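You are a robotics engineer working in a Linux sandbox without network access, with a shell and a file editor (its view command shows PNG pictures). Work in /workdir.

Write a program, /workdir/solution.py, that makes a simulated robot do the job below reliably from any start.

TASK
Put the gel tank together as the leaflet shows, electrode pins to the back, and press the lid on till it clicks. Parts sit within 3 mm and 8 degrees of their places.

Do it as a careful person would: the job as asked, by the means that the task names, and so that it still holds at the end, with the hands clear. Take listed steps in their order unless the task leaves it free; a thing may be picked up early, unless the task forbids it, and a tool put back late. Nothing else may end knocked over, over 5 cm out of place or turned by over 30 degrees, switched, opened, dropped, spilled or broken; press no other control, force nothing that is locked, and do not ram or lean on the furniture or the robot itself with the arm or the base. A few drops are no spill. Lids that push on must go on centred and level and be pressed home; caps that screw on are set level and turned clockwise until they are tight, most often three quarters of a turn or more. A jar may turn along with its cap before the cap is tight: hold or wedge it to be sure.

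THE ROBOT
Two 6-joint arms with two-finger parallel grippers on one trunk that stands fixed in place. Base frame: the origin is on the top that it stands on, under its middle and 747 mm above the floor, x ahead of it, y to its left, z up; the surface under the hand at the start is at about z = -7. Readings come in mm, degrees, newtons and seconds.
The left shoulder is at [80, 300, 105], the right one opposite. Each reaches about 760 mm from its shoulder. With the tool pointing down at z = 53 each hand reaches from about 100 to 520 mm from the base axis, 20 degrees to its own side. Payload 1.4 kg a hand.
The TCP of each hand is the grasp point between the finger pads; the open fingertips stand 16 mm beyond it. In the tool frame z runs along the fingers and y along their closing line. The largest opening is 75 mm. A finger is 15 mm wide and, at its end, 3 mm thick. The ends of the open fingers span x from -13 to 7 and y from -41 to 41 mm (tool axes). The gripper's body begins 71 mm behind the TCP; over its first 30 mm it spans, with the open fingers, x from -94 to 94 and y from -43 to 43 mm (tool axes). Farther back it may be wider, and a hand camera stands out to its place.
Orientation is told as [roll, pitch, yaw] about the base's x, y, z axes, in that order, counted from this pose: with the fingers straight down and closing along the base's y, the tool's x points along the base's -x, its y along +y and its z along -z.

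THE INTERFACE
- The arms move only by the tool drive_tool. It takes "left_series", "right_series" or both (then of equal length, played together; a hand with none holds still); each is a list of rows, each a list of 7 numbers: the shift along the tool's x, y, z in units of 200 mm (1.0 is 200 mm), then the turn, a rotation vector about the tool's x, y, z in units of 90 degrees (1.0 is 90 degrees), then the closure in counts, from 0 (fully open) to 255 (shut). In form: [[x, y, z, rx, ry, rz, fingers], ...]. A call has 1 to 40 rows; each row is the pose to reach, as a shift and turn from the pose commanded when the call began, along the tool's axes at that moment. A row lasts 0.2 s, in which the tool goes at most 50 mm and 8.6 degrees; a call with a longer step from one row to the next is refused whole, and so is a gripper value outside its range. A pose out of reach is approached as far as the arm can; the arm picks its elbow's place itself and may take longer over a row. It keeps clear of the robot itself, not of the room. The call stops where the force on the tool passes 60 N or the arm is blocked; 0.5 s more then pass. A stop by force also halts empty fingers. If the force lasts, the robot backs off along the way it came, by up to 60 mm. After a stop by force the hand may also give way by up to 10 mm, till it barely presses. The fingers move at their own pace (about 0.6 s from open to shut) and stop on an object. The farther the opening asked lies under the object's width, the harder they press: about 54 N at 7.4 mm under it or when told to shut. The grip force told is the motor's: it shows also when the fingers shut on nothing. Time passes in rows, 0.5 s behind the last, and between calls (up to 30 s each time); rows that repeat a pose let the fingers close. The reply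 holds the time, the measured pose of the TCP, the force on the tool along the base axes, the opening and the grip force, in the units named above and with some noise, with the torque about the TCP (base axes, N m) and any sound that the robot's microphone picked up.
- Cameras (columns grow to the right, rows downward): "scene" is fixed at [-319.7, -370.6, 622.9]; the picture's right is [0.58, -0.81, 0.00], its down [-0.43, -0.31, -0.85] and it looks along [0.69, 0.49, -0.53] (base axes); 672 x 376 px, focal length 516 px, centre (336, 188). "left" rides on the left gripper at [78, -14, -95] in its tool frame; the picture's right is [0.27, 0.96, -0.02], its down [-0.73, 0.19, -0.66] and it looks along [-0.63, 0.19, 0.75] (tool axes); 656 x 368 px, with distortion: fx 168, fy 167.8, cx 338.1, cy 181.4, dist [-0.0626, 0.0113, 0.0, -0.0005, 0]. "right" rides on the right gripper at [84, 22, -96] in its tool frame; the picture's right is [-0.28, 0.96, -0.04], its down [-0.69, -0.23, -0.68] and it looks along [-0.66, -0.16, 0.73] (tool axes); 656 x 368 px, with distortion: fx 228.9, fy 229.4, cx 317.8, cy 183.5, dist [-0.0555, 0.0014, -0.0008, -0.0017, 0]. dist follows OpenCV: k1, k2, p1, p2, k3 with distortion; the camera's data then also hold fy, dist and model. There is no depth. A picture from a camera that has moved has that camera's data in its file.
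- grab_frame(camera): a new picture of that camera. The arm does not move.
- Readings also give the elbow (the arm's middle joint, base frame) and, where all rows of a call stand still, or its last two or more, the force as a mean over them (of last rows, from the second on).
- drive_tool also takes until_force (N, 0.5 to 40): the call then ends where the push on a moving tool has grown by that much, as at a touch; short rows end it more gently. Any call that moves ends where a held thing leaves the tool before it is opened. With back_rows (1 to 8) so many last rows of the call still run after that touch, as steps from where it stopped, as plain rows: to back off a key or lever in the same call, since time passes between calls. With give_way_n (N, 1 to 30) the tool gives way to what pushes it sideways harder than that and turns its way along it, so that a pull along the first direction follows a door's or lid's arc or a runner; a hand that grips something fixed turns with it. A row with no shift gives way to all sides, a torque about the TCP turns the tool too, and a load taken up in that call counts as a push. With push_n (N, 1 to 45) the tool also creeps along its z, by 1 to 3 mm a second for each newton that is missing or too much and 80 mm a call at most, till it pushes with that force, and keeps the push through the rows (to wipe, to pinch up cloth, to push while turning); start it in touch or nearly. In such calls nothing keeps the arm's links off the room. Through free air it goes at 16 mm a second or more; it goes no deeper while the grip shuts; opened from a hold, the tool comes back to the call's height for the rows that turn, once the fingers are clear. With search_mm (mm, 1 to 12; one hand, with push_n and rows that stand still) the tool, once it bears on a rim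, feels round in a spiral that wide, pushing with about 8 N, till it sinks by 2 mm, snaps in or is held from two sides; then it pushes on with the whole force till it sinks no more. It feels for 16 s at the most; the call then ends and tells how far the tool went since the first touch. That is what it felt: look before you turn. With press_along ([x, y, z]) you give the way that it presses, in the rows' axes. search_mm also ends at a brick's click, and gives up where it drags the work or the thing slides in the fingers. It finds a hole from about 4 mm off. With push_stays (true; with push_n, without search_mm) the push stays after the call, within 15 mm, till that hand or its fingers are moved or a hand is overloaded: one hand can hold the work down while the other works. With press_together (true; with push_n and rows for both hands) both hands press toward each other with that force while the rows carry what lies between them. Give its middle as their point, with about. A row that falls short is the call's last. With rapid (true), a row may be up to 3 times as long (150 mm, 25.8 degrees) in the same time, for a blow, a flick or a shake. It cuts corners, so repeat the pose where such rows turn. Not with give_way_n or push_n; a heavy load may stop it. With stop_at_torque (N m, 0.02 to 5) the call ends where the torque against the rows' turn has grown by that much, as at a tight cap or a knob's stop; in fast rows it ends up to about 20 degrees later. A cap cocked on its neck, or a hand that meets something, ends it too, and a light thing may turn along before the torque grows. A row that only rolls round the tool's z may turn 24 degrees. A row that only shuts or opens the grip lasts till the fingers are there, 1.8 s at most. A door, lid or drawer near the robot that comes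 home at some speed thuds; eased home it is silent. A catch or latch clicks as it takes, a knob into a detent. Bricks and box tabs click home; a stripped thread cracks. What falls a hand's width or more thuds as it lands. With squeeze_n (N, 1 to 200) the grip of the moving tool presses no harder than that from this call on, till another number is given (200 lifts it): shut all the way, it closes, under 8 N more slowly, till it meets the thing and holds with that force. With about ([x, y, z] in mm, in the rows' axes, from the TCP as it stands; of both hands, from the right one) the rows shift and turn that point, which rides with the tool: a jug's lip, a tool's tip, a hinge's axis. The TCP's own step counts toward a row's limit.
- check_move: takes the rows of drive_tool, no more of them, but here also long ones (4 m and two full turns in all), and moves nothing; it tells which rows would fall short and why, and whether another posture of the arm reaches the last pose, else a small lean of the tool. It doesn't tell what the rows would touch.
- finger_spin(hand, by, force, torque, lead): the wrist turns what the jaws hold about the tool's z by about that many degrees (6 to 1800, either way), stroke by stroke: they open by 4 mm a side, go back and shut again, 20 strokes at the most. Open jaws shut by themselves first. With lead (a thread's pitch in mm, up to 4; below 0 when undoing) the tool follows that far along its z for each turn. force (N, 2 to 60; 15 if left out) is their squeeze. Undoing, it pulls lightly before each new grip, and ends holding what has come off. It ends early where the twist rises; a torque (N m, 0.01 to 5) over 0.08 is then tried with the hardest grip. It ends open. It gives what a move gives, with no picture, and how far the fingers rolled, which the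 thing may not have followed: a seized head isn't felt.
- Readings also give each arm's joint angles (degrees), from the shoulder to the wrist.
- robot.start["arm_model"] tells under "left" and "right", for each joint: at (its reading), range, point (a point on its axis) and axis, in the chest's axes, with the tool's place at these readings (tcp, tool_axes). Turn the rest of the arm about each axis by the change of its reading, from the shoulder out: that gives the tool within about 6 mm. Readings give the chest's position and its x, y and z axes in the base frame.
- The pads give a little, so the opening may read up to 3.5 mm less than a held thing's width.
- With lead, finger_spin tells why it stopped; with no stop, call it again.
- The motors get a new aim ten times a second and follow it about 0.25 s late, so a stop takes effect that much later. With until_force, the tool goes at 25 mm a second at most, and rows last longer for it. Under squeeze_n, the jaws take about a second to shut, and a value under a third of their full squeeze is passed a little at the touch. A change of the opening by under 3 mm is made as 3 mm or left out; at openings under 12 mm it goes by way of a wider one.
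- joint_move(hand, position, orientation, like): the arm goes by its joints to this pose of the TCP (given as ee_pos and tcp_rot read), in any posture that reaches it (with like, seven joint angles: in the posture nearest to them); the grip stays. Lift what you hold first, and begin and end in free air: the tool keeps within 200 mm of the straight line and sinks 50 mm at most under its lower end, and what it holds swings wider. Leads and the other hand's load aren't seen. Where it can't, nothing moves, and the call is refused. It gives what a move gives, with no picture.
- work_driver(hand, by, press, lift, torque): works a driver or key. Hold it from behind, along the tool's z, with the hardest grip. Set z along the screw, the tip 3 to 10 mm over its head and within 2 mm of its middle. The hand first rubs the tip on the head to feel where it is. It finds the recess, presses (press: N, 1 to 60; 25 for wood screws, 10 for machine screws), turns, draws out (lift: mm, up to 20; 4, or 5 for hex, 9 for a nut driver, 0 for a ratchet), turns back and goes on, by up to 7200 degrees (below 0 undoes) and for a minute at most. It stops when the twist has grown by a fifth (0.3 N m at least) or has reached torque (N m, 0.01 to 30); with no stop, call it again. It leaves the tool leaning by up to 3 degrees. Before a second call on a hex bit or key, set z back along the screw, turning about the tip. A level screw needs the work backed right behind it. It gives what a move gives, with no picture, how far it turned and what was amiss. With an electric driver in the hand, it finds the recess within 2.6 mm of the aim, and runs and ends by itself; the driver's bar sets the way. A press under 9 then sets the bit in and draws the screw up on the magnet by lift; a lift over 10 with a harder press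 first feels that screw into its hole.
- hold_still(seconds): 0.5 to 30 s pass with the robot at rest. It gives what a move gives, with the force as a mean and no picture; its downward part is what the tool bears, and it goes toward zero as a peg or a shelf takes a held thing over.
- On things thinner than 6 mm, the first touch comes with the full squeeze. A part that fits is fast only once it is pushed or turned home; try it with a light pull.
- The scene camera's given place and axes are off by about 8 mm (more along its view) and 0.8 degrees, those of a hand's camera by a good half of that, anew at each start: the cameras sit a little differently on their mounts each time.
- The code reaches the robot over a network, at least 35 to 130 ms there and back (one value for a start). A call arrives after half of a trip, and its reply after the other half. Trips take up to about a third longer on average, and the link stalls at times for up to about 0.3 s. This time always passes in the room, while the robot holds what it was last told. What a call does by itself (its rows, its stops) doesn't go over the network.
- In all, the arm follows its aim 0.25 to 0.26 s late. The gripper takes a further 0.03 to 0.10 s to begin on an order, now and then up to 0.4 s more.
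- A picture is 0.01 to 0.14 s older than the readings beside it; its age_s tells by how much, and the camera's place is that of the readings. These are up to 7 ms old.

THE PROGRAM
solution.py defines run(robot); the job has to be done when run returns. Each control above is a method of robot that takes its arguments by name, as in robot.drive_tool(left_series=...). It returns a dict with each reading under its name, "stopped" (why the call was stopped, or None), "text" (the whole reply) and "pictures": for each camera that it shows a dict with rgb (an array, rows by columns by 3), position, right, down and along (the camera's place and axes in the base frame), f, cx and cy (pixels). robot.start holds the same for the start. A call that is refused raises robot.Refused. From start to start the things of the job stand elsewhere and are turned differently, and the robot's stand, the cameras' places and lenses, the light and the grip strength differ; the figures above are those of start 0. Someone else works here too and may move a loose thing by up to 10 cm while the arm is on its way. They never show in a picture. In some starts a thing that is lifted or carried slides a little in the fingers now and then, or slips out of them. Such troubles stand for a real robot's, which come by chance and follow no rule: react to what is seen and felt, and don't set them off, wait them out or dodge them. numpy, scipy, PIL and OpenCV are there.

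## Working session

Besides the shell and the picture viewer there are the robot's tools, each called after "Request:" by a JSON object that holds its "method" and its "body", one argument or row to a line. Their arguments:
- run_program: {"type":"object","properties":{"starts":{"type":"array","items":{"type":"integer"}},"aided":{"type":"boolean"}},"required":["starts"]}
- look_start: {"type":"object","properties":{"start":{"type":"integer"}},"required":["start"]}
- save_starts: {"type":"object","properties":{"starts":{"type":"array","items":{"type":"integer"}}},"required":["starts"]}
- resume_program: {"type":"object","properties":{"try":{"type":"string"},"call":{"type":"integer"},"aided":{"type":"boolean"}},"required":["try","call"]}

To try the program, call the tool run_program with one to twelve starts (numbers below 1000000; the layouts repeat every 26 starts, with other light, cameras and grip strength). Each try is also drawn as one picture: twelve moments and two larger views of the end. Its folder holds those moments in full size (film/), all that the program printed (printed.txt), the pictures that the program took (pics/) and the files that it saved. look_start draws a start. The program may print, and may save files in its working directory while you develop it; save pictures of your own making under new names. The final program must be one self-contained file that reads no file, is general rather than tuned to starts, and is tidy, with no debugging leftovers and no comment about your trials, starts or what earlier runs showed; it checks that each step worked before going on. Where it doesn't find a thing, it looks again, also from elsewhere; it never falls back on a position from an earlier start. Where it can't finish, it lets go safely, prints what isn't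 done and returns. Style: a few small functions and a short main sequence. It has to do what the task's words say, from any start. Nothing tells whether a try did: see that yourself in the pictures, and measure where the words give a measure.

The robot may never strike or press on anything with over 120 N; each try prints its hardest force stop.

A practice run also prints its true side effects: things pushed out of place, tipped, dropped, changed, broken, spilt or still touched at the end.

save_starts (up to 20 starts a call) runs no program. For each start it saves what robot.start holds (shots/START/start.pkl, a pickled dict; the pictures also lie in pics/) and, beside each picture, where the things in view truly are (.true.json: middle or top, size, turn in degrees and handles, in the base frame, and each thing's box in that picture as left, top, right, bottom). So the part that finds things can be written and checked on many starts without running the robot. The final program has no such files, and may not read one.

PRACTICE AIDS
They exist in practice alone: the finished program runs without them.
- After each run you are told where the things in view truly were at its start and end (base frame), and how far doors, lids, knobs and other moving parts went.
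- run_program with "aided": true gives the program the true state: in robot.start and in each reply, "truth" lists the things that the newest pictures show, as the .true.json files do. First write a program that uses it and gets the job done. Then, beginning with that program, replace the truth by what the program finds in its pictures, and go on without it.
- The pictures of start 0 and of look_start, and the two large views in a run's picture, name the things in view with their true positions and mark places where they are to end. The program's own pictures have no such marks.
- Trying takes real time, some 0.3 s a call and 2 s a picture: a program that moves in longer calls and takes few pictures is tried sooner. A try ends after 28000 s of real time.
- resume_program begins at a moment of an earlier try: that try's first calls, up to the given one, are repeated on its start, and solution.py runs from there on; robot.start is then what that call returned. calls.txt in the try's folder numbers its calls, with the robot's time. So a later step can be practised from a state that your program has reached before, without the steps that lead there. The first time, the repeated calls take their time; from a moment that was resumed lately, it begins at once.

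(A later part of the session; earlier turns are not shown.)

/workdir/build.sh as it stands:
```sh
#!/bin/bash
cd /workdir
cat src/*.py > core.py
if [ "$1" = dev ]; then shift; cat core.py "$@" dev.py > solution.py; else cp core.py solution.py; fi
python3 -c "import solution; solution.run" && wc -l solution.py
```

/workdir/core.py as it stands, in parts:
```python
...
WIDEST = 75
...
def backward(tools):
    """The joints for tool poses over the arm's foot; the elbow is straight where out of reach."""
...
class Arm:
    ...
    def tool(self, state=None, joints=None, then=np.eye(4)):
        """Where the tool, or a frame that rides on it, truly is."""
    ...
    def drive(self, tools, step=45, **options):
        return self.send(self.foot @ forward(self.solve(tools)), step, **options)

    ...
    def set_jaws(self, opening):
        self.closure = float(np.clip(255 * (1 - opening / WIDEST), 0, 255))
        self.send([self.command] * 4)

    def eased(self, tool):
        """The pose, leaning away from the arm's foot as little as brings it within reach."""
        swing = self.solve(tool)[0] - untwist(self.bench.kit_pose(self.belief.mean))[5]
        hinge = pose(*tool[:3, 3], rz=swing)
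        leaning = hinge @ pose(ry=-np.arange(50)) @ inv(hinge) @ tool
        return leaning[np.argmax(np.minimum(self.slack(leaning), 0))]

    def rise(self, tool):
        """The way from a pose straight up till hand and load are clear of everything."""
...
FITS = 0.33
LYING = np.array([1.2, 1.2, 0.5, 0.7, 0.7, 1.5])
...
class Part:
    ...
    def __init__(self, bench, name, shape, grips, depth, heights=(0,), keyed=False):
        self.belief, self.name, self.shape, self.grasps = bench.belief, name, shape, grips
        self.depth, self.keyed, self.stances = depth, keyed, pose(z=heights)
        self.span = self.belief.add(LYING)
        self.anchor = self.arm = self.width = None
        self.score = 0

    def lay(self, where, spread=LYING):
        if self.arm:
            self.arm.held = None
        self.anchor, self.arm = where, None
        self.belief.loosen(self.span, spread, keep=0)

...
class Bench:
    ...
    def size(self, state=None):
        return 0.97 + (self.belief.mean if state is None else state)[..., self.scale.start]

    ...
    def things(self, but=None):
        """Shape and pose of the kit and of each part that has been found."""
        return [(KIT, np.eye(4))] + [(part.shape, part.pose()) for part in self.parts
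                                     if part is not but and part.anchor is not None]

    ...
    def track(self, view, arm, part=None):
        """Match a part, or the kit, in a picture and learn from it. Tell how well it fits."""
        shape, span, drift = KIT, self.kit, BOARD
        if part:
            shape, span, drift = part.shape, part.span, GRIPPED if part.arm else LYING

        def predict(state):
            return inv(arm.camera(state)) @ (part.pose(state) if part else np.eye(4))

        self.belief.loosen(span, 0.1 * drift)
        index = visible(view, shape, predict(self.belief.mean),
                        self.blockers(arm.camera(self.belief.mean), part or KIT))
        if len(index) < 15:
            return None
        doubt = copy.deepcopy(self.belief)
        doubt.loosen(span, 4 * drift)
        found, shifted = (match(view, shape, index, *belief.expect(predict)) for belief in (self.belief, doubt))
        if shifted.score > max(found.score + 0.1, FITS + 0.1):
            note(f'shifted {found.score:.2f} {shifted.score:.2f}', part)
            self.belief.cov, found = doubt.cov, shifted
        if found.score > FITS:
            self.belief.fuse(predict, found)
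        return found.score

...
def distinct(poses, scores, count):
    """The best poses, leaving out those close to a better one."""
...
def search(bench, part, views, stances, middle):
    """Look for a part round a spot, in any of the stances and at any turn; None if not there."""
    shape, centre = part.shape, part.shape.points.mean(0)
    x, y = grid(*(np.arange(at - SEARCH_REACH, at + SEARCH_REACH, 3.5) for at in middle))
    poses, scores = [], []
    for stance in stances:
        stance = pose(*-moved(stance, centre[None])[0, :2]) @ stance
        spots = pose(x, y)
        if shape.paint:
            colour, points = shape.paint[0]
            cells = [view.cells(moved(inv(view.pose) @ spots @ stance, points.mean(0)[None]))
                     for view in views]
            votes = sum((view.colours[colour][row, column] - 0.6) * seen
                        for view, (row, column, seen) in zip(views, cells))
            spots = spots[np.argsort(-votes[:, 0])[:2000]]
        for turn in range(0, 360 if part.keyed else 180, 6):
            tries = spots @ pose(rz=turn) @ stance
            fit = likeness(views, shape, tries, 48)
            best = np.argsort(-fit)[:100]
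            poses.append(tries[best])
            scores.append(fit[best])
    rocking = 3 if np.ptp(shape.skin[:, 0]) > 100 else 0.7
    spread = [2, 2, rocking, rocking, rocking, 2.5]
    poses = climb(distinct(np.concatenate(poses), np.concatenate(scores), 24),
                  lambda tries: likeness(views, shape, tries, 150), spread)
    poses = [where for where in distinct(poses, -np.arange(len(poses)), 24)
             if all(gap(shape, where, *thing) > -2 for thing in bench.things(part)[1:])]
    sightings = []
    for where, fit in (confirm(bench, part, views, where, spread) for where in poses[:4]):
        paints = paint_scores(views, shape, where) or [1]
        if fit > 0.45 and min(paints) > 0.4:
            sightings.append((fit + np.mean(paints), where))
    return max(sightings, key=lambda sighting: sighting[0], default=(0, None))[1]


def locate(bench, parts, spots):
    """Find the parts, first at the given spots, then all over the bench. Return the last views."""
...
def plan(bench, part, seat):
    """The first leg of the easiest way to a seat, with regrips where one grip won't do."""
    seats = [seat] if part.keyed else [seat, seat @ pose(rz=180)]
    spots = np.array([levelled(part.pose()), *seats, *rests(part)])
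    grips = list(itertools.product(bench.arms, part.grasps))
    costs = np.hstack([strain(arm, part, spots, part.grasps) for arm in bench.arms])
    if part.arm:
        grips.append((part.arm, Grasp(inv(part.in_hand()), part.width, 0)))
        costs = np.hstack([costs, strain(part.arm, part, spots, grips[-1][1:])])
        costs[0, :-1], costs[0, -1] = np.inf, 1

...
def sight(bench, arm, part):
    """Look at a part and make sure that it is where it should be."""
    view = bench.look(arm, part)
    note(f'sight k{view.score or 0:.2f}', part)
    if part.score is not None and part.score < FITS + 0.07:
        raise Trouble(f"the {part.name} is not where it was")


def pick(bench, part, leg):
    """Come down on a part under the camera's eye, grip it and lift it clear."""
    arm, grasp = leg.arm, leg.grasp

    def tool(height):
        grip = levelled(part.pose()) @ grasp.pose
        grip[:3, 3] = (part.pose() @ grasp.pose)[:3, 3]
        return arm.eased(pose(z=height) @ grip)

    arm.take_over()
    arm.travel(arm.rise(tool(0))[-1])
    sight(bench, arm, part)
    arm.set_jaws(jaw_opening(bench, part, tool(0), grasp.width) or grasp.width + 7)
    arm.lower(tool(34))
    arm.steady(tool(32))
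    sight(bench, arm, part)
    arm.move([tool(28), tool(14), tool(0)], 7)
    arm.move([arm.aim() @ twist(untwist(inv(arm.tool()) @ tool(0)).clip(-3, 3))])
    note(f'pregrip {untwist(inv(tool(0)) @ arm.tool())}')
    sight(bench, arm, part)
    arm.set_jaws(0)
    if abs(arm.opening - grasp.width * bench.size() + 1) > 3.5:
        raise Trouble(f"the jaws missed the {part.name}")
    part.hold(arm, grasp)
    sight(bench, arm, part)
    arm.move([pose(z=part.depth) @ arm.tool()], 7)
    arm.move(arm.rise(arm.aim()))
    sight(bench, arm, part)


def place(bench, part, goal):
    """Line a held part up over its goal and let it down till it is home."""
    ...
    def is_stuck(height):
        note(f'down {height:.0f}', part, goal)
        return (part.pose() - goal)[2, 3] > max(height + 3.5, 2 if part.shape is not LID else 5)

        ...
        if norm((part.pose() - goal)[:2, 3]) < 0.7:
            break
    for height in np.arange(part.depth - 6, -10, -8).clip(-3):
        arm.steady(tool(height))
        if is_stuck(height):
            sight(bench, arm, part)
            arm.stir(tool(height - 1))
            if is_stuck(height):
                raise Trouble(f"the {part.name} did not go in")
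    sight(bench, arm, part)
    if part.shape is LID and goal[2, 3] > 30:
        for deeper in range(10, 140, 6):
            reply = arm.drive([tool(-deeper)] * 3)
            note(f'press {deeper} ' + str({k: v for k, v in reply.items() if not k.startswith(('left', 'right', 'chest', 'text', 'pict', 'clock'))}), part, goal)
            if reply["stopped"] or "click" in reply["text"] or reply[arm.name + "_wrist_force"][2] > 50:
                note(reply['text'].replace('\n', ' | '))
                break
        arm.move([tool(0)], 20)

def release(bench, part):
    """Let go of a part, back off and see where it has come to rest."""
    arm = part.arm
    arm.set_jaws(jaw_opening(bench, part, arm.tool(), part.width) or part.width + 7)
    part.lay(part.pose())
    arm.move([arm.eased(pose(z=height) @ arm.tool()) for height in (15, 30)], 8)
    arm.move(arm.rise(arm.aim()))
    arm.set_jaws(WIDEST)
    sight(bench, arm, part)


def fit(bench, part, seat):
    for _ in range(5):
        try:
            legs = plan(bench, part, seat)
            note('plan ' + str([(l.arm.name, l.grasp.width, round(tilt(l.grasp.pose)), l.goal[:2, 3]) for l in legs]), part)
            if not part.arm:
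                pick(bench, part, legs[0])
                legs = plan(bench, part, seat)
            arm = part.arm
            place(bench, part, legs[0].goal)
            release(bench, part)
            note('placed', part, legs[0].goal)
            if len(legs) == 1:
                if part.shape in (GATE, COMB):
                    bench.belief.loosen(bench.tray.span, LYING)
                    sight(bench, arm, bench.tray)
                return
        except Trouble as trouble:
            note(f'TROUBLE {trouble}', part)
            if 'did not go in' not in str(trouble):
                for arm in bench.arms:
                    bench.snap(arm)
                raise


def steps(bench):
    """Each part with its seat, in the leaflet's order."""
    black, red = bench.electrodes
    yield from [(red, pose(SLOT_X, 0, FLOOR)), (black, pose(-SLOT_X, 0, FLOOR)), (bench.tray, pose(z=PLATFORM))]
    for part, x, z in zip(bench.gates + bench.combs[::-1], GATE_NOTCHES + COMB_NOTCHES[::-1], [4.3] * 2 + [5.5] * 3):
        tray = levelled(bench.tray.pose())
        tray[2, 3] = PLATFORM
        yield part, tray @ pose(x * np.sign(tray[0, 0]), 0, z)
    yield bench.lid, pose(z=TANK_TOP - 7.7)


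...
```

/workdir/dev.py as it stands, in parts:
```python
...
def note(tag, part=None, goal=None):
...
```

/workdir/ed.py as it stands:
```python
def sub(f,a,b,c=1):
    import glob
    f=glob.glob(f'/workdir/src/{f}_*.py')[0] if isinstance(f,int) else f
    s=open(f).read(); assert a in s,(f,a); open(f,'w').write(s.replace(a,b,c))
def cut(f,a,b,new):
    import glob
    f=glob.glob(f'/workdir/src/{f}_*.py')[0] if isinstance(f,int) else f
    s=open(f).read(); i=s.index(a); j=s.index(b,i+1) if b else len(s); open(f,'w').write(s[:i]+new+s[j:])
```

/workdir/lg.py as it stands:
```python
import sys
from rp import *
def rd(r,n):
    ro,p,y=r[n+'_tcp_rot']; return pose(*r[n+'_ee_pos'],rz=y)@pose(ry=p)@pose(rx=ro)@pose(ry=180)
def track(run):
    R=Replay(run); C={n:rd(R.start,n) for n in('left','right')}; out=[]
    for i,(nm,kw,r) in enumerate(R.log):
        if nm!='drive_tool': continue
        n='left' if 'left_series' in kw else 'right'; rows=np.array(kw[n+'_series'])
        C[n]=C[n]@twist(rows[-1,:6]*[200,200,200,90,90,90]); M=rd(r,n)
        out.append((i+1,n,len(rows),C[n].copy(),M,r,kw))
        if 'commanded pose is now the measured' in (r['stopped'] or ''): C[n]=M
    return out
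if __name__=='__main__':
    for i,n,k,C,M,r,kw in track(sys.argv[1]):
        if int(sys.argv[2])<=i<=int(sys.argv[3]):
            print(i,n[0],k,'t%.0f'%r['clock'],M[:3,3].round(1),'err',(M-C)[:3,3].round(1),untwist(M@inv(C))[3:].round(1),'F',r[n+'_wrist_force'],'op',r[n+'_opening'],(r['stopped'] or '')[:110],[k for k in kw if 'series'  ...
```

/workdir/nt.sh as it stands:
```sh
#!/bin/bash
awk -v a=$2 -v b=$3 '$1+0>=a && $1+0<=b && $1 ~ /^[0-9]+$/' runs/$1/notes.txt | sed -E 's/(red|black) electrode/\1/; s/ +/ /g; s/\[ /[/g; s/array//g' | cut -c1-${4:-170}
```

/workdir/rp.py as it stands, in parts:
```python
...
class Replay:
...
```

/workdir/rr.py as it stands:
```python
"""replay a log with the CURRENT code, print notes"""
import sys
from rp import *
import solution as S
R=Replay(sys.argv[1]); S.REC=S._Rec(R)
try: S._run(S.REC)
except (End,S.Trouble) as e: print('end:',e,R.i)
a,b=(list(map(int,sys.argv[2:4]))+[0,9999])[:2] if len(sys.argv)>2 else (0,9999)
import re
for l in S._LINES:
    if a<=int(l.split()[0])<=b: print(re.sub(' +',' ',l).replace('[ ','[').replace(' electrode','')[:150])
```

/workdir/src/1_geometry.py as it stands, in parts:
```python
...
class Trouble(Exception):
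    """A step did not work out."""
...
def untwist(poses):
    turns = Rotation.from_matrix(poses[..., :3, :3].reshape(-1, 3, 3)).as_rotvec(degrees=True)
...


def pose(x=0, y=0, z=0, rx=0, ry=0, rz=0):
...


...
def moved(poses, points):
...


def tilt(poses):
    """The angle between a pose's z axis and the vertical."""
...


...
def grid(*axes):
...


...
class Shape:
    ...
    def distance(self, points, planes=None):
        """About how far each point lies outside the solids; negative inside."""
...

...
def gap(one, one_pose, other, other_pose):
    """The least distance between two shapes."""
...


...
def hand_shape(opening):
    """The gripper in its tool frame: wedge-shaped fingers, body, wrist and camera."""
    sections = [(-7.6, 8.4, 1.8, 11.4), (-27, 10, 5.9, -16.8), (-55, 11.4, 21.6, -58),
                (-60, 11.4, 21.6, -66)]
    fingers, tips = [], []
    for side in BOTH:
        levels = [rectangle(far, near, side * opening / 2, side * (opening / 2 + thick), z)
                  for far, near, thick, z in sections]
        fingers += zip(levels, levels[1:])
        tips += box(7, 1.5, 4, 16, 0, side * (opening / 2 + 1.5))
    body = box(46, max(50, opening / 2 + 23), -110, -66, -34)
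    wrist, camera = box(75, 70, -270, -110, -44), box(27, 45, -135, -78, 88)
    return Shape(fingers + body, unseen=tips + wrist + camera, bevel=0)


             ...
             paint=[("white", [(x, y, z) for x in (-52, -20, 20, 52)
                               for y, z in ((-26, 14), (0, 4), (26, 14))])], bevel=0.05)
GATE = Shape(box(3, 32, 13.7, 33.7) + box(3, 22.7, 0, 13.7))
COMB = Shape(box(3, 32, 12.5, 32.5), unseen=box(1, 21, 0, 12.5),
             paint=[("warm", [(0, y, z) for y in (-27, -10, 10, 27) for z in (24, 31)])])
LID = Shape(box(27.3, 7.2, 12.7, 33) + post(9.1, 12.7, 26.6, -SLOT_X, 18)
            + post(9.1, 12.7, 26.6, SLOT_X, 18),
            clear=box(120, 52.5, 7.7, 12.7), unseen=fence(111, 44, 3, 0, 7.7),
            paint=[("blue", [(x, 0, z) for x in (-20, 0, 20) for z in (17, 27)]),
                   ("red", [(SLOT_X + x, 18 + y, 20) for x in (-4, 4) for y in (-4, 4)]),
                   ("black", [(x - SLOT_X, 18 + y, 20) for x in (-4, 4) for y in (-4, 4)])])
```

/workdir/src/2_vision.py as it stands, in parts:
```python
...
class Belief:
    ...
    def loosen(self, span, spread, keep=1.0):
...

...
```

```bash
cd /workdir && ./nt.sh 013_start6 55 200 135
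```

```text
 59 plan [('right', 11, 5, ([92.0, 0.0]))] red sc 0 at [175.1 85.2 -0.2 0.1 0.2 0.1] op 75.1 F [-9.1 6.1 -5.0]
 62 sight k0.77 red sc 0.7 at [174.9 85.9 0.0 0.2 0.1 -0.1] op 75.1 F [-4.0 -0.9 -1.2]
 66 sight k0.73 red sc 0.66 at [174.8 86.1 -0.2 0.3 0.1 -0.1] op 29.2 F [0.4 0.3 -0.7]
 68 pregrip [1.2 0.2 1.4 0.0 -0.0 -0.1]
 69 sight k0.71 red sc 0.66 at [174.9 85.9 -0.4 0.2 0.2 0.0] op 29.2 F [0.6 0.7 0.1]
 71 sight k0.70 red sc 0.68 at [175.0 86.3 0.4 1.2 0.8 -0.5] op 10.0 F [1.6 0.5 0.6] hand [0.1 -0.4 -0.8 -0.8 -0.9 0.5]
 74 sight k0.87 red sc 0.75 at [174.5 85.7 100.7 1.0 0.9 -0.8] op 10.0 F [-9.4 -0.6 -5.0] hand [0.5 -0.4 -1.2 -0.7 -0.8 0.9]
 76 sight k0.72 red sc 0.73 at [92.6 1.8 97.3 -0.3 0.1 -0.2] op 10.0 F [2.6 0.9 0.6] hand [0.4 -0.5 -1.2 -0.7 -0.8 1.1]
 78 sight k0.68 red sc 0.64 at [91.4 1.3 40.0 0.2 0.1 -0.0] op 10.0 F [0.8 -0.6 1.0] hand [0.4 -0.5 -1.2 -0.6 -0.8 1.1]
 80 sight k0.68 red sc 0.63 at [92.1 0.7 33.4 -0.1 -0.2 0.1] op 9.6 F [1.7 0.6 0.1] hand [0.3 -0.5 -1.1 -0.5 -0.7 1.0]
 81 down 15 red sc 0.63 at [0.1 -0.2 13.5 -0.1 -0.2 -0.1] op 9.6 F [0.5 -0.1 -1.3] hand [0.3 -0.5 -1.1 -0.5 -0.7 1.0]
 82 down 7 red sc 0.63 at [0.3 -0.1 5.5 -0.1 -0.2 -0.2] op 9.6 F [-0.8 -0.1 -1.3] hand [0.3 -0.5 -1.1 -0.5 -0.7 1.0]
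 83 down -1 red sc 0.63 at [0.5 0.8 -0.3 0.1 0.1 -0.2] op 9.6 F [0.2 1.7 0.7] hand [0.3 -0.5 -1.1 -0.5 -0.7 1.0]
 84 down -3 red sc 0.63 at [-0.4 0.0 -0.1 0.3 0.2 -0.1] op 9.6 F [-2.2 -1.5 -0.4] hand [0.3 -0.5 -1.1 -0.5 -0.7 1.0]
 85 sight k0.62 red sc 0.58 at [91.6 0.9 8.5 0.4 0.2 -0.2] op 9.6 F [-2.2 -1.5 -0.4] hand [0.2 -0.5 -0.9 -0.5 -0.8 1.0]
 90 sight k0.69 red sc 0.65 at [92.2 0.3 8.1 0.2 -0.4 0.2] op 74.7 F [1.2 0.4 0.3]
 90 placed red sc 0.65 at [0.2 0.3 -0.9 0.2 -0.4 0.2] op 74.7 F [1.2 0.4 0.3]
 90 plan [('left', 11, 5, ([-92.0, 0.0]))] black sc 0 at [-195.3 -80.6 -0.2 0.2 -0.1 -2.3] op 74.7 F [1.2 0.4 0.3]
 93 sight k0.67 black sc 0.65 at [-194.9 -80.4 -0.3 0.2 -0.0 -2.2] op 75.1 F [-1.6 1.8 -0.5]
 97 sight k0.68 black sc 0.65 at [-195.2 -80.3 -0.4 0.4 0.2 -2.2] op 29.2 F [1.2 -0.2 -0.1]
 99 pregrip [0.8 -0.6 0.8 -0.1 0.1 0.1]
100 sight k0.65 black sc 0.69 at [-195.1 -80.2 -0.3 0.4 0.1 -2.2] op 29.2 F [-3.3 2.3 -1.1]
102 sight k0.66 black sc 0.67 at [-194.9 -79.8 -0.3 0.5 0.3 -1.7] op 10.0 F [-1.0 0.4 -0.1] hand [-0.4 -0.2 -0.1 -0.1 -0.1 -0.6]
105 sight k0.70 black sc 0.77 at [-195.0 -80.3 94.6 -0.1 0.5 -1.6] op 9.6 F [-3.7 1.9 -3.6] hand [-0.4 -0.1 0.0 -0.1 -0.1 -0.5]
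107 sight k0.69 black sc 0.77 at [-93.5 1.8 99.6 2.2 -1.7 0.0] op 9.6 F [-3.1 1.4 -1.8] hand [-0.4 -0.1 -0.0 -0.0 -0.1 -0.6]
109 sight k0.69 black sc 0.64 at [-91.7 0.8 38.0 0.4 -0.3 -0.0] op 9.6 F [0.7 0.0 0.4] hand [-0.5 -0.0 -0.0 -0.1 -0.1 -0.7]
111 sight k0.70 black sc 0.62 at [-91.2 -1.2 33.9 -0.2 0.0 -0.1] op 9.6 F [-1.6 1.1 -1.8] hand [-0.4 -0.1 -0.1 0.0 -0.1 -0.6]
113 sight k0.70 black sc 0.61 at [-92.1 -0.7 32.4 -0.1 0.3 -0.1] op 9.6 F [0.7 -0.8 -0.3] hand [-0.4 -0.0 -0.1 -0.0 -0.1 -0.7]
114 down 15 black sc 0.61 at [-0.0 0.7 14.3 0.2 0.1 0.0] op 9.6 F [-0.7 -0.4 -0.2] hand [-0.4 -0.0 -0.1 -0.0 -0.1 -0.7]
115 down 7 black sc 0.61 at [-0.5 0.5 5.8 0.0 0.2 0.0] op 9.6 F [-1.1 0.8 -1.4] hand [-0.4 -0.0 -0.1 -0.0 -0.1 -0.7]
116 down -1 black sc 0.61 at [0.2 0.2 -1.2 -0.1 -0.0 0.1] op 9.6 F [0.9 0.5 0.0] hand [-0.4 -0.0 -0.1 -0.0 -0.1 -0.7]
117 down -3 black sc 0.61 at [0.2 0.9 -1.1 0.3 -0.2 -0.2] op 9.6 F [-1.3 1.0 0.6] hand [-0.4 -0.0 -0.1 -0.0 -0.1 -0.7]
118 shifted 0.26 0.54 black sc 0.61 at [-91.8 1.2 7.7 0.3 -0.2 -0.2] op 9.6 F [-1.3 1.0 0.6] hand [-0.4 -0.0 -0.1 -0.0 -0.1 -0.7]
118 sight k0.62 black sc 0.54 at [-88.0 1.0 7.7 0.3 2.2 0.9] op 9.6 F [-1.3 1.0 0.6] hand [-0.3 -5.6 -0.1 -2.5 -0.1 -1.6]
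123 shifted 0.36 0.58 black sc 0.54 at [-88.4 0.5 6.8 0.1 2.4 0.9] op 74.7 F [-1.6 1.6 -1.1]
123 sight k0.69 black sc 0.58 at [-92.0 0.7 6.6 -0.0 0.0 -0.5] op 74.7 F [-1.6 1.6 -1.1]
123 placed black sc 0.58 at [0.0 0.7 -2.4 -0.0 0.0 -0.5] op 74.7 F [-1.6 1.6 -1.1]
123 plan [('left', 56, 10, ([0.0, 0.0]))] tray sc 0 at [-249.3 89.0 0.5 -0.2 -1.2 163.0] op 74.7 F [-1.6 1.6 -1.1]
125 sight k0.74 tray sc 0.75 at [-249.3 89.3 0.7 -0.1 -0.5 163.0] op 74.7 F [2.2 -0.5 1.3]
129 sight k0.66 tray sc 0.73 at [-249.2 89.2 0.5 0.1 -0.2 162.9] op 74.7 F [1.2 -2.4 0.4]
131 pregrip [0.2 0.4 1.1 -0.1 0.1 0.2]
132 sight k0.62 tray sc 0.69 at [-249.0 89.1 0.5 0.2 0.0 162.9] op 74.7 F [-1.4 -0.5 0.3]
134 sight k0.60 tray sc 0.68 at [-248.9 88.9 0.7 0.2 0.5 163.0] op 54.0 F [0.1 0.2 0.4] hand [0.5 0.1 -0.2 -0.2 -0.0 -0.2]
137 sight k0.71 tray sc 0.65 at [-249.4 88.0 92.9 0.2 0.4 163.0] op 54.0 F [-3.5 1.5 -2.7] hand [0.4 0.1 -0.1 -0.2 0.0 -0.2]
139 sight k0.73 tray sc 0.69 at [-2.1 2.9 100.8 2.1 -1.9 0.5] op 54.0 F [4.7 -4.9 2.0] hand [0.4 0.1 -0.2 -0.1 0.0 -0.2]
141 sight k0.71 tray sc 0.69 at [-0.4 -0.5 34.9 -0.1 0.4 0.1] op 54.0 F [2.7 -1.9 0.7] hand [0.5 0.1 -0.2 -0.1 0.1 -0.2]
143 sight k0.69 tray sc 0.7 at [0.9 -1.6 33.4 -0.1 0.1 -0.1] op 54.0 F [-2.3 2.2 -2.0] hand [0.5 0.0 -0.2 -0.2 0.1 -0.2]
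145 sight k0.71 tray sc 0.69 at [0.3 -0.8 33.2 -0.2 0.3 0.1] op 54.0 F [2.2 -2.4 0.4] hand [0.5 0.0 -0.2 -0.2 0.1 -0.2]
147 sight k0.72 tray sc 0.69 at [-0.6 -0.4 31.5 -0.3 0.3 -0.0] op 54.0 F [-1.6 1.2 -1.3] hand [0.5 0.0 -0.2 -0.1 0.1 -0.2]
148 down -2 tray sc 0.69 at [-0.3 -0.4 0.7 0.1 -0.0 0.1] op 54.0 F [1.8 -1.7 2.3] hand [0.5 0.0 -0.2 -0.1 0.1 -0.2]
149 sight k0.68 tray sc 0.7 at [-0.2 -0.2 26.9 0.2 -0.0 0.1] op 54.0 F [1.8 -1.7 2.3] hand [0.5 0.0 -0.2 -0.2 0.1 -0.2]
154 sight k0.65 tray sc 0.72 at [0.2 0.0 26.8 0.3 -0.0 0.1] op 75.1 F [1.3 -1.3 0.4]
154 placed tray sc 0.72 at [0.2 0.0 0.8 0.3 -0.0 0.1] op 75.1 F [1.3 -1.3 0.4]
154 plan [('right', 6, 10, ([-51.8, -0.1]))] gate sc 0 at [156.4 -60.1 4.4 -0.3 1.4 0.4] op 75.1 F [1.3 -1.3 0.4]
157 shifted 0.64 0.82 gate sc 0 at [156.4 -60.1 4.4 -0.3 1.4 0.4] op 74.7 F [-1.0 -0.6 -1.3]
157 sight k0.64 gate sc 0.82 at [161.2 -60.5 5.8 0.3 -6.7 0.7] op 74.7 F [-1.0 -0.6 -1.3]
161 sight k0.66 gate sc 0.76 at [161.1 -60.3 5.5 0.4 -6.8 0.6] op 23.7 F [-0.5 -0.3 -0.5]
163 pregrip [0.5 -0.1 0.3 -0.0 -0.1 0.2]
164 shifted 0.63 0.76 gate sc 0.76 at [161.1 -60.3 5.5 0.4 -6.8 0.6] op 23.7 F [0.4 0.1 0.9]
164 sight k0.62 gate sc 0.76 at [157.4 -61.3 5.7 -1.4 -1.7 -0.1] op 23.7 F [0.4 0.1 0.9]
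166 sight k0.60 gate sc 0.69 at [156.6 -60.7 5.8 -0.9 -0.5 -0.1] op 4.8 F [-0.9 -0.5 1.1] hand [-0.2 0.0 -0.1 0.5 -0.5 0.4]
169 sight k0.63 gate sc 0.6 at [156.6 -61.0 94.2 -1.7 -0.8 -0.1] op 4.8 F [-0.4 -1.2 -1.8] hand [-0.1 -0.0 -0.0 0.7 -0.4 0.5]
171 sight k0.62 gate sc 0.55 at [-50.3 -1.9 99.1 0.0 -0.1 0.1] op 4.8 F [-2.5 -2.9 -1.4] hand [-0.2 -0.1 -0.0 0.8 -0.5 0.5]
173 sight k0.59 gate sc 0.7 at [-52.1 -0.3 56.7 -0.4 -0.6 -0.1] op 4.8 F [0.1 0.3 0.1] hand [-0.2 -0.1 0.0 0.8 -0.5 0.6]
175 sight k0.58 gate sc 0.68 at [-51.9 0.6 55.9 -0.1 -0.1 -0.0] op 4.8 F [-0.6 -0.4 0.4] hand [-0.2 -0.2 0.1 0.8 -0.5 0.7]
176 down 16 gate sc 0.68 at [-0.5 -0.6 14.5 -0.1 0.0 0.1] op 4.8 F [0.5 0.2 -0.2] hand [-0.2 -0.2 0.1 0.8 -0.5 0.7]
177 down 8 gate sc 0.68 at [-0.4 -1.2 6.5 -0.0 -0.0 -0.0] op 4.8 F [-2.3 -1.4 -0.3] hand [-0.2 -0.2 0.1 0.8 -0.5 0.7]
178 down 0 gate sc 0.68 at [-0.6 -0.4 1.9 0.1 0.2 -0.0] op 4.8 F [1.6 1.6 1.3] hand [-0.2 -0.2 0.1 0.8 -0.5 0.7]
179 down -3 gate sc 0.68 at [-0.9 -0.6 1.8 0.2 0.5 0.0] op 4.8 F [-1.6 -1.5 0.3] hand [-0.2 -0.2 0.1 0.8 -0.5 0.7]
180 sight k0.60 gate sc 0.62 at [-52.7 -1.3 32.5 0.2 0.5 0.1] op 4.8 F [-1.6 -1.5 0.3] hand [-0.2 -0.2 0.1 0.8 -0.4 0.8]
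185 sight k0.61 gate sc 0.69 at [-52.6 -1.1 32.4 0.4 -0.2 -0.2] op 74.7 F [-1.1 -1.1 -0.8]
185 placed gate sc 0.69 at [-0.8 -1.1 2.1 0.4 -0.2 -0.3] op 74.7 F [-1.1 -1.1 -0.8]
186 sight k0.62 tray sc 0.65 at [0.1 1.1 25.4 1.0 -0.1 0.1] op 74.7 F [-1.1 -1.1 -0.8]
186 plan [('right', 6, 5, ([52.1, 1.2]))] gate sc 0 at [156.6 -59.9 4.5 -1.9 -0.0 -179.6] op 74.7 F [-1.1 -1.1 -0.8]
188 sight k0.67 gate sc 0.06 at [156.6 -59.9 4.5 -1.9 -0.0 -179.6] op 74.7 F [-0.5 0.3 -0.9]
188 TROUBLE the gate is not where it was gate sc 0.06 at [156.6 -59.9 4.5 -1.9 -0.0 -179.6] op 74.7 F [-0.5 0.3 -0.9]
```

```bash
cd /workdir && ./nt.sh 013_start22 55 200 110 | grep -v sight;  ./nt.sh 013_start22 160 200 135 | grep sight
```

```text
 59 plan [('right', 11, 10, ([92.0, 0.0]))] red sc 0 at [154.4 92.7 0.1 0.4 0.0 -1.8] op 75.0 F [-6.3 5.2 -2.7
 68 pregrip [-1.0 0.5 -0.4 -0.1 -0.1 0.1]
 81 down 15 red sc 0.62 at [0.3 0.0 14.9 -0.0 -0.1 -0.1] op 9.9 F [0.5 0.1 -0.2] hand [1.2 0.0 -0.2 0.4 -0.4 1
 82 down 7 red sc 0.62 at [0.7 -0.6 6.0 -0.2 -0.1 -0.2] op 9.9 F [-0.1 -0.1 -0.5] hand [1.2 0.0 -0.2 0.4 -0.4 
 83 down -1 red sc 0.62 at [-0.4 0.1 -0.1 -0.0 0.0 -0.1] op 9.9 F [0.0 -0.5 1.9] hand [1.2 0.0 -0.2 0.4 -0.4 1
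 84 down -3 red sc 0.62 at [0.6 0.7 -0.4 0.3 -0.0 0.1] op 9.9 F [0.0 0.5 -0.1] hand [1.2 0.0 -0.2 0.4 -0.4 1.0
 90 placed red sc 0.62 at [-0.3 0.4 -0.5 0.3 0.4 0.9] op 75.0 F [0.6 0.5 -0.4]
 90 plan [('left', 11, 5, ([-92.0, 0.0]))] black sc 0 at [-175.5 -85.4 -0.3 -0.2 0.5 0.2] op 75.0 F [0.6 0.5 -
 99 pregrip [0.0 -0.3 -0.0 -0.0 0.2 0.0]
114 down 15 black sc 0.62 at [-0.5 0.3 13.4 -0.1 0.1 0.0] op 9.9 F [-1.4 0.8 -1.6] hand [-0.7 -0.0 0.1 -0.3 -0
115 down 7 black sc 0.62 at [-0.7 -0.1 6.4 -0.1 -0.0 0.0] op 9.9 F [0.0 0.1 -0.6] hand [-0.7 -0.0 0.1 -0.3 -0.
116 down -1 black sc 0.62 at [-0.4 0.0 -0.0 -0.1 -0.2 0.0] op 9.9 F [-0.1 0.1 -0.2] hand [-0.7 -0.0 0.1 -0.3 -
117 down -3 black sc 0.62 at [0.0 0.3 -1.6 0.2 -0.3 -0.1] op 9.9 F [2.0 -0.9 2.1] hand [-0.7 -0.0 0.1 -0.3 -0.
118 shifted 0.35 0.54 black sc 0.62 at [-92.2 1.0 7.3 0.1 -0.3 0.1] op 9.9 F [2.0 -0.9 2.1] hand [-0.6 -0.0 0.
123 placed black sc 0.54 at [1.2 2.6 -0.4 2.4 -1.5 -0.9] op 74.9 F [0.7 -0.1 0.3]
123 plan [('left', 56, 10, ([0.0, 0.0]))] tray sc 0 at [-249.3 121.4 0.8 0.3 -0.2 78.2] op 74.9 F [0.7 -0.1 0.
131 pregrip [1.5 1.3 0.8 0.1 0.1 -0.2]
144 down -2 tray sc 0.63 at [-0.8 0.6 0.6 0.3 -0.1 0.2] op 54.7 F [2.2 -1.7 2.9] hand [-0.1 -0.1 -0.1 -0.2 0.4
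150 placed tray sc 0.71 at [-0.4 -0.6 1.0 0.2 0.1 0.1] op 74.9 F [0.5 -0.3 0.1]
150 plan [('right', 6, 20, ([-52.4, -0.6]))] gate sc 0 at [157.0 -60.3 4.7 -0.6 -0.1 -180.0] op 74.9 F [0.5 -0
159 pregrip [0.0 0.0 0.3 -0.1 -0.1 0.1]
176 down 16 gate sc 0.63 at [-0.6 -0.4 15.6 0.1 0.0 0.1] op 5.0 F [0.4 0.2 -0.1] hand [-0.0 -0.2 -0.1 0.5 0.6 
177 down 8 gate sc 0.63 at [-0.7 0.7 8.4 0.3 0.2 0.1] op 5.0 F [-1.7 -1.3 -0.2] hand [-0.0 -0.2 -0.1 0.5 0.6 0
178 down 0 gate sc 0.63 at [-0.2 0.8 0.9 -0.0 -0.0 0.1] op 5.0 F [-0.7 0.0 -0.7] hand [-0.0 -0.2 -0.1 0.5 0.6 
179 down -3 gate sc 0.63 at [-0.2 0.3 0.8 -0.1 -0.2 0.2] op 5.0 F [1.7 2.1 2.0] hand [-0.0 -0.2 -0.1 0.5 0.6 0
185 placed gate sc 0.65 at [-0.5 0.2 0.1 -0.3 -0.2 -0.5] op 74.9 F [0.5 0.7 0.6]
186 plan [('right', 6, 10, ([52.1, 0.0]))] gate sc 0 at [157.0 -60.3 4.7 -0.1 0.5 0.1] op 74.9 F [0.5 0.7 0.6]
188 TROUBLE the gate is not where it was gate sc 0.13 at [157.0 -60.3 4.7 -0.1 0.5 0.1] op 74.9 F [1.6 1.7 1.1
160 sight k0.59 gate sc 0.78 at [158.2 -60.1 4.8 -3.0 0.3 179.7] op 24.2 F [0.8 -0.1 1.3]
162 sight k0.60 gate sc 0.76 at [157.1 -59.6 5.0 -0.7 0.6 179.2] op 5.0 F [1.1 0.7 1.9] hand [-0.3 -0.1 -0.2 0.4 0.2 0.2]
165 sight k0.71 gate sc 0.69 at [158.3 -61.5 94.0 -1.0 1.1 179.1] op 5.0 F [-2.8 -1.5 -2.7] hand [-0.3 -0.2 -0.2 0.4 0.1 0.3]
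167 sight k0.63 gate sc 0.65 at [-49.5 -0.9 98.9 -0.2 0.4 179.8] op 5.0 F [5.6 6.9 4.0] hand [-0.4 -0.2 -0.1 0.5 0.1 0.4]
169 sight k0.63 gate sc 0.61 at [-51.3 -0.7 54.9 0.8 -1.0 -179.9] op 5.0 F [3.6 3.5 0.9] hand [-0.3 -0.2 -0.2 0.5 0.2 0.4]
171 sight k0.65 gate sc 0.63 at [-52.2 -2.5 52.6 0.6 -0.6 -179.8] op 5.0 F [-3.1 -5.6 -2.5] hand [-0.2 -0.2 -0.1 0.5 0.3 0.4]
173 sight k0.64 gate sc 0.65 at [-52.3 -1.7 55.2 0.3 -0.7 -179.7] op 5.0 F [5.0 7.1 2.6] hand [-0.1 -0.2 -0.1 0.5 0.4 0.4]
175 sight k0.64 gate sc 0.63 at [-51.0 -0.9 54.5 -0.2 0.8 179.9] op 5.0 F [1.0 1.2 0.2] hand [-0.0 -0.2 -0.1 0.5 0.6 0.4]
180 sight k0.64 gate sc 0.64 at [-52.0 -1.0 31.3 -0.2 0.3 -179.8] op 5.0 F [1.7 2.1 2.0] hand [-0.0 -0.1 -0.2 0.6 0.5 0.4]
185 sight k0.65 gate sc 0.65 at [-52.0 -0.8 30.4 0.3 -0.5 179.6] op 74.9 F [0.5 0.7 0.6]
186 sight k0.65 tray sc 0.69 at [0.1 -0.4 26.1 0.3 0.0 0.5] op 74.9 F [0.5 0.7 0.6]
188 sight k0.72 gate sc 0.13 at [157.0 -60.3 4.7 -0.1 0.5 0.1] op 74.9 F [1.6 1.7 1.1]
```

```bash
cd /workdir && cat lj.py; python3 - <<'E'
from lg import *
for run in ['013_start6','013_start22']:
    R=Replay(run); E={'left':[],'right':[]}
    for i,n,k,C,M,r,kw in track(run):
        if k==13:
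            foot=pose(*R.start['arm_model'][n]['point'][0][:2])
            E[n].append(np.r_[i,backward(inv(foot)@M)-backward(inv(foot)@C),(M-C)[:3,3]])
    for n in E:
        e=np.array(E[n]); print(run,n,len(e),'mean',e[:,1:].mean(0),'\n   sd',e[:,1:].std(0))
print(e[-9:])
E
```

```text
import sys
from lg import *
np.set_printoptions(precision=2,floatmode='fixed',sign=' ')
foot=dict(left=pose(60,300),right=pose(60,-300)); prev={}
for i,n,k,C,M,r,kw in track(sys.argv[1]):
    qc,qm=backward(inv(foot[n])@C),backward(inv(foot[n])@M)
    if int(sys.argv[2])<=i<=int(sys.argv[3]) and n in prev: print(i,k,'dc',qc-prev[n][0],'dm',qm-prev[n][1],'err',qm-qc)
    prev[n]=qc,qm
013_start6 left 12 mean [-0.03  0.12 -0.15  0.11 -0.05 -0.06 -0.01 -0.12 -0.19] 
   sd [0.06 0.21 0.13 0.16 0.09 0.11 0.54 0.31 1.36]
013_start6 right 12 mean [ 0.04 -0.04  0.01  0.    0.01  0.09 -0.18  0.21  0.21] 
   sd [0.08 0.23 0.17 0.17 0.09 0.07 0.52 0.36 1.87]
013_start22 left 10 mean [ 0.07 -0.04  0.    0.09  0.03  0.05 -0.08  0.5   0.33] 
   sd [0.05 0.21 0.19 0.18 0.12 0.07 0.37 0.25 1.09]
013_start22 right 14 mean [-0.01  0.06 -0.11  0.19 -0.04 -0.05 -0.19 -0.28  0.09] 
   sd [0.07 0.21 0.3  0.22 0.09 0.12 0.54 0.45 1.7 ]
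[[ 84.    -0.04  -0.29  -0.16   0.21   0.12  -0.15   0.47  -0.57   2.49]
 [156.     0.07   0.19  -0.1    0.19  -0.02  -0.02  -0.55   0.15  -0.47]
 [170.     0.09   0.13   0.55  -0.23  -0.04   0.03  -1.42  -0.29  -3.54]
 [172.    -0.15   0.26  -0.34   0.35  -0.15  -0.23   0.36  -0.92  -0.49]
 [174.    -0.15   0.19   0.06   0.16  -0.14   0.07  -0.06  -1.2   -1.78]
 [176.    -0.08   0.04   0.01   0.    -0.07  -0.15   0.25  -0.46  -0.38]
 [177.    -0.01   0.2   -0.47   0.6   -0.11  -0.1   -0.65  -0.5    0.52]
 [178.     0.08  -0.2    0.14   0.05  -0.01  -0.08  -0.89  -0.12   0.91]
 [179.    -0.01  -0.43  -0.1    0.26  -0.09  -0.21  -0.37  -0.3    3.67]]
```

```bash
cd /workdir && python3 - <<'E'
from ed import *
sub(1,"bevel=0.05)","bevel=0)")
cut(5,"    poses = [where for where in distinct(poses, -np","    sightings = []",'''    poses = [where for where in distinct(poses, -np.arange(len(poses)), 24) if is_vacant(where)]
''')
sub(5,"if fit > 0.45 and min(paints) > 0.4:","if fit > 0.45 and min(paints) > 0.4 and is_vacant(where):")
sub(5,'''    x, y = grid(*(np.arange(at - SEARCH''','''
    def is_vacant(where):
        return all(gap(shape, where, other, placed) > -2
                   and other.distance(moved(inv(placed) @ where, centre[None])) > 1
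                   for other, placed in bench.things(part)[1:])

    x, y = grid(*(np.arange(at - SEARCH''')
sub(4,"BOARD = ","SLIDING = np.array([1, 0.1, 1, 0.1, 1.8, 0.1])\nBOARD = ")
sub(4,"GRIPPED if part.arm else LYING","SLIDING if part.arm else LYING")
sub(4,"if shifted.score > max(found.score + 0.1, FITS + 0.1):","if shifted.score > max(1.4 * found.score, 0.5):")
sub(7,"> max(height + 3.5, 2 if part.shape is not LID else 5)","> max(height, 0) + min(0.6 * part.depth, 4.5)")
sub(7,'''                raise Trouble(f"the {part.name} did not go in")
    sight(bench, arm, part)
''','''                raise Trouble(f"the {part.name} did not go in")
''')
cut(7,"def fit(","def steps(",'''def recover(bench, part):
    """Get the hands clear after a mishap, and find the part again unless it is still held."""
    last = part.pose()
    if part.arm and not part.arm.grips(part.width):
        part.lay(last)
    for arm in bench.arms:
        if not arm.held:
            arm.set_jaws(min(arm.opening + 4, WIDEST))
        arm.drive(arm.rise(arm.tool()), 15)
        if not arm.held:
            arm.set_jaws(WIDEST)
    if not part.arm:
        part.lay(None)
        locate(bench, [part], [last[:2, 3]])
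        note('refound', part)


def is_seated(part, seat):
    misses = [untwist(inv(seat @ pose(rz=turn)) @ part.pose()) for turn in part.turns]
    return not part.arm and any(norm(miss[:3]) < 3.5 and norm(miss[3:]) < 8 for miss in misses)


def fit(bench, part, seat):
    """Bring a part to its seat, by way of other grips where need be, and try again after mishaps."""
    for _ in range(7):
        try:
            if not part.arm:
                legs = plan(bench, part, seat)
                note('plan ' + str([(l.arm.name, l.grasp.width, round(tilt(l.grasp.pose)), l.goal[:2, 3]) for l in legs]), part)
                pick(bench, part, legs[0])
            goal = plan(bench, part, seat)[0].goal
            place(bench, part, goal)
            release(bench, part)
            note('placed', part, goal)
        except Trouble as trouble:
            note(f'TROUBLE {trouble}', part)
            print(len(REC.log), trouble)
            recover(bench, part)
        if is_seated(part, seat):
            return
    raise Trouble(f"the {part.name} is not in its place")


''')
sub(7,"    if abs(arm.opening - grasp.width * bench.size() + 1) > 3.5:","    if not arm.grips(grasp.width):")
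sub(7,'''    arm.set_jaws(WIDEST)
    sight(bench, arm, part)
''','''    arm.set_jaws(WIDEST)
    if part.shape in (GATE, COMB):
        bench.belief.loosen(bench.tray.span, [0.5, 0.5, 0, 0, 0, 0.5])
        sight(bench, arm, bench.tray)
    sight(bench, arm, part)
''')
sub(3,"    def eased(",'''    def grips(self, width):
        return abs(self.opening + 1 - width * self.bench.size()) < 2.5

    def eased(''')
sub(4,"        self.depth, self.keyed, self.stances = depth, keyed, pose(z=heights)\n","        self.depth, self.stances = depth, pose(z=heights)\n        self.turns = (0,) if keyed else (0, 180)\n")
sub(5,"360 if part.keyed else 180","360 // len(part.turns)")
sub(6,"seats = [seat] if part.keyed else [seat, seat @ pose(rz=180)]","seats = seat @ pose(rz=part.turns)")
E
./build.sh dev; python3 rr.py 013_start6 59 59
```

```text
1286 solution.py
end: diverged at 81: drive_tool vs grab_frame 81
 59 plan [('right', 11, 5, array([92.0, 0.0]))] red sc 0 at [175.1 85.2 -0.2 0.1 0.2 0.1] op 75.1 F [-9.1 6.1 -5.0]
```

Request:
{"method": "run_program", "body": {
  "starts": [6,22,10,3]
}}

```text
start 6: the program ran to its end; ended at 656 s after 366 calls; force stops 0; side effects: none; picture: runs/014_start6/film.png
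truly, at the start (base frame, mm): black electrode middle [277.0, 153.0, 40.0], turned -95.0 degrees; red electrode middle [423.0, -215.0, 40.0], turned -92.0 degrees; gel casting tray middle [444.0, 199.0, 15.0], turned 70.0 degrees; casting gate middle [282.0, -191.0, 23.0], turned 88.0 degrees; casting gate middle [281.0, -226.0, 23.0], turned 88.0 degrees; yellow gel comb middle [328.0, 192.0, 24.0], turned 88.0 degrees; green gel comb middle [331.0, 256.0, 24.0], turned 88.0 degrees; orange gel comb middle [330.0, 224.0, 24.0], turned 88.0 degrees; gel tank lid middle [365.0, -409.0, 16.0], turned -130.0 degrees; teal lab t-shirt middle [441.0, 448.0, 39.0], its own corners (two of the hem, then the upper outer ends) [[445.0, 354.0, -2.0], [423.0, 459.0, -4.0], [566.0, 362.0, 7.0], [378.0, 382.0, -4.0]], the middle of its top edge [478.0, 557.0, -1.0], 12% lying open; gel tank middle [348.0, -40.0, 36.0], turned -92.0 degrees; gel tank kit board middle [348.0, -40.0, 12.0], turned -92.0 degrees; gel tank leaflet middle [619.0, -53.0, 128.0], turned -94.0 degrees
truly, at the end (base frame, mm): black electrode middle [353.0, 50.0, 50.0], turned -94.0 degrees; red electrode middle [342.0, -129.0, 49.0], turned -94.0 degrees; gel casting tray middle [347.0, -39.0, 43.0], turned -94.0 degrees; casting gate middle [351.0, 11.0, 51.0], turned 86.0 degrees; casting gate middle [344.0, -90.0, 51.0], turned 86.0 degrees; yellow gel comb middle [348.0, -14.0, 52.0], turned 86.0 degrees; green gel comb middle [347.0, -39.0, 52.0], turned 86.0 degrees; orange gel comb middle [345.0, -65.0, 51.0], turned 86.0 degrees; gel tank lid middle [349.0, -40.0, 82.0], turned -94.0 degrees; teal lab t-shirt middle [441.0, 448.0, 39.0], its own corners (two of the hem, then the upper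 outer ends) [[445.0, 354.0, -2.0], [423.0, 459.0, -4.0], [566.0, 362.0, 7.0], [378.0, 382.0, -4.0]], the middle of its top edge [478.0, 557.0, -1.0], 12% lying open; gel tank middle [347.0, -40.0, 38.0], turned -94.0 degrees; gel tank kit board middle [348.0, -40.0, 12.0], turned -92.0 degrees
real 873 cpu 64

start 22: the program ran to its end; ended at 625 s after 371 calls; force stops 0; side effects: none; picture: runs/014_start22/film.png
truly, at the start (base frame, mm): black electrode middle [283.0, 167.0, 44.0], turned -90.0 degrees; red electrode middle [460.0, -157.0, 44.0], turned -91.0 degrees; gel casting tray middle [486.0, 241.0, 19.0], turned 169.0 degrees; casting gate middle [309.0, -161.0, 27.0], turned 90.0 degrees; casting gate middle [310.0, -196.0, 27.0], turned 90.0 degrees; yellow gel comb middle [337.0, 228.0, 28.0], turned 90.0 degrees; green gel comb middle [337.0, 294.0, 28.0], turned -90.0 degrees; orange gel comb middle [337.0, 261.0, 28.0], turned 90.0 degrees; gel tank lid middle [381.0, -261.0, 22.0], turned 6.0 degrees; teal lab t-shirt middle [438.0, 487.0, 42.0], its own corners (two of the hem, then the upper outer ends) [[447.0, 393.0, 2.0], [419.0, 497.0, 0.0], [567.0, 407.0, 10.0], [379.0, 418.0, -1.0]], the middle of its top edge [470.0, 597.0, 3.0], 12% lying open; gel tank middle [368.0, -5.0, 40.0], turned -90.0 degrees; gel tank kit board middle [368.0, -5.0, 15.0], turned -90.0 degrees; gel tank leaflet middle [637.0, -17.0, 131.0], turned -90.0 degrees
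truly, at the end (base frame, mm): black electrode middle [368.0, 86.0, 54.0], turned -91.0 degrees; red electrode middle [366.0, -95.0, 53.0], turned -91.0 degrees; gel casting tray middle [366.0, -4.0, 47.0], turned 89.0 degrees; casting gate middle [367.0, 47.0, 55.0], turned 89.0 degrees; casting gate middle [366.0, -56.0, 55.0], turned 89.0 degrees; yellow gel comb middle [366.0, 21.0, 56.0], turned 89.0 degrees; green gel comb middle [366.0, -4.0, 56.0], turned -91.0 degrees; orange gel comb middle [366.0, -30.0, 55.0], turned 90.0 degrees; gel tank lid middle [368.0, -5.0, 86.0], turned -90.0 degrees; teal lab t-shirt middle [438.0, 487.0, 42.0], its own corners (two of the hem, then the upper outer ends) [[447.0, 393.0, 2.0], [419.0, 497.0, 0.0], [567.0, 407.0, 10.0], [379.0, 418.0, -1.0]], the middle of its top edge [470.0, 597.0, 3.0], 12% lying open; gel tank middle [366.0, -5.0, 42.0], turned -91.0 degrees
real 839 cpu 65

start 10: the program ran to its end; ended at 705 s after 386 calls; force stops 0; side effects: none; picture: runs/014_start10/film.png
truly, at the start (base frame, mm): black electrode middle [264.0, 115.0, 38.0], turned 88.0 degrees; red electrode middle [468.0, -182.0, 38.0], turned 97.0 degrees; gel casting tray middle [463.0, 280.0, 14.0], turned 143.0 degrees; casting gate middle [325.0, -181.0, 22.0], turned 97.0 degrees; casting gate middle [329.0, -216.0, 22.0], turned 97.0 degrees; yellow gel comb middle [300.0, 268.0, 22.0], turned 97.0 degrees; green gel comb middle [304.0, 236.0, 22.0], turned 97.0 degrees; orange gel comb middle [308.0, 204.0, 22.0], turned 97.0 degrees; gel tank lid middle [396.0, -339.0, 17.0], turned -5.0 degrees; teal lab t-shirt middle [378.0, 475.0, 37.0], its own corners (two of the hem, then the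 upper outer ends) [[397.0, 383.0, -3.0], [358.0, 483.0, -5.0], [515.0, 410.0, 5.0], [327.0, 399.0, -6.0]], the middle of its top edge [396.0, 588.0, -2.0], 12% lying open; gel tank middle [365.0, -22.0, 34.0], turned -83.0 degrees; gel tank kit board middle [365.0, -22.0, 10.0], turned -83.0 degrees; gel tank leaflet middle [633.0, 10.0, 126.0], turned -83.0 degrees
truly, at the end (base frame, mm): black electrode middle [354.0, 67.0, 46.0], turned -83.0 degrees; red electrode middle [377.0, -111.0, 46.0], turned -83.0 degrees; gel casting tray middle [365.0, -22.0, 39.0], turned 97.0 degrees; casting gate middle [358.0, 28.0, 47.0], turned 97.0 degrees; casting gate middle [371.0, -72.0, 47.0], turned 97.0 degrees; yellow gel comb middle [361.0, 3.0, 48.0], turned 97.0 degrees; green gel comb middle [364.0, -22.0, 48.0], turned 97.0 degrees; orange gel comb middle [367.0, -47.0, 48.0], turned 97.0 degrees; gel tank lid middle [365.0, -22.0, 78.0], turned -83.0 degrees; teal lab t-shirt middle [378.0, 475.0, 37.0], its own corners (two of the hem, then the upper outer ends) [[397.0, 383.0, -3.0], [358.0, 483.0, -5.0], [515.0, 410.0, 5.0], [327.0, 399.0, -6.0]], the middle of its top edge [396.0, 588.0, -2.0], 12% lying open; gel tank middle [365.0, -22.0, 34.0], turned -83.0 degrees; gel tank kit board middle [365.0, -22.0, 10.0], turned -83.0 degrees
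190 no grip brings the gate to its place
real 948 cpu 97

start 3: the program ran to its end; ended at 631 s after 361 calls; force stops 0; side effects: none; picture: runs/014_start3/film.png
truly, at the start (base frame, mm): black electrode middle [258.0, 0.0, 39.0], turned 84.0 degrees; red electrode middle [417.0, -325.0, 39.0], turned 88.0 degrees; gel casting tray middle [437.0, 129.0, 14.0], turned 154.0 degrees; casting gate middle [274.0, -302.0, 22.0], turned 88.0 degrees; casting gate middle [272.0, -338.0, 22.0], turned 88.0 degrees; yellow gel comb middle [316.0, 88.0, 23.0], turned 88.0 degrees; green gel comb middle [318.0, 154.0, 23.0], turned -92.0 degrees; orange gel comb middle [317.0, 121.0, 23.0], turned -92.0 degrees; gel tank lid middle [340.0, -506.0, 15.0], turned -10.0 degrees; teal lab t-shirt middle [427.0, 341.0, 36.0], its own corners (two of the hem, then the upper outer ends) [[432.0, 247.0, -3.0], [408.0, 352.0, -5.0], [553.0, 256.0, 5.0], [365.0, 274.0, -6.0]], the middle of its top edge [462.0, 450.0, -3.0], 12% lying open; gel tank middle [338.0, -148.0, 35.0], turned -92.0 degrees; gel tank kit board middle [338.0, -148.0, 10.0], turned -92.0 degrees; gel tank leaflet middle [614.0, -194.0, 126.0], turned -92.0 degrees
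truly, at the end (base frame, mm): black electrode middle [341.0, -57.0, 47.0], turned -92.0 degrees; red electrode middle [336.0, -240.0, 47.0], turned -92.0 degrees; gel casting tray middle [338.0, -149.0, 40.0], turned 88.0 degrees; casting gate middle [339.0, -97.0, 48.0], turned 88.0 degrees; casting gate middle [336.0, -201.0, 48.0], turned 88.0 degrees; yellow gel comb middle [338.0, -123.0, 49.0], turned 88.0 degrees; green gel comb middle [338.0, -149.0, 49.0], turned 88.0 degrees; orange gel comb middle [337.0, -175.0, 49.0], turned -92.0 degrees; gel tank lid middle [339.0, -149.0, 79.0], turned -92.0 degrees; teal lab t-shirt middle [427.0, 341.0, 37.0], its own corners (two of the hem, then the upper outer ends) [[432.0, 247.0, -3.0], [408.0, 352.0, -5.0], [553.0, 257.0, 5.0], [365.0, 274.0, -6.0]], the middle of its top edge [462.0, 450.0, -3.0], 12% lying open; gel tank middle [339.0, -149.0, 35.0], turned -92.0 degrees; gel tank kit board middle [338.0, -148.0, 10.0], turned -92.0 degrees
real 873 cpu 63
```

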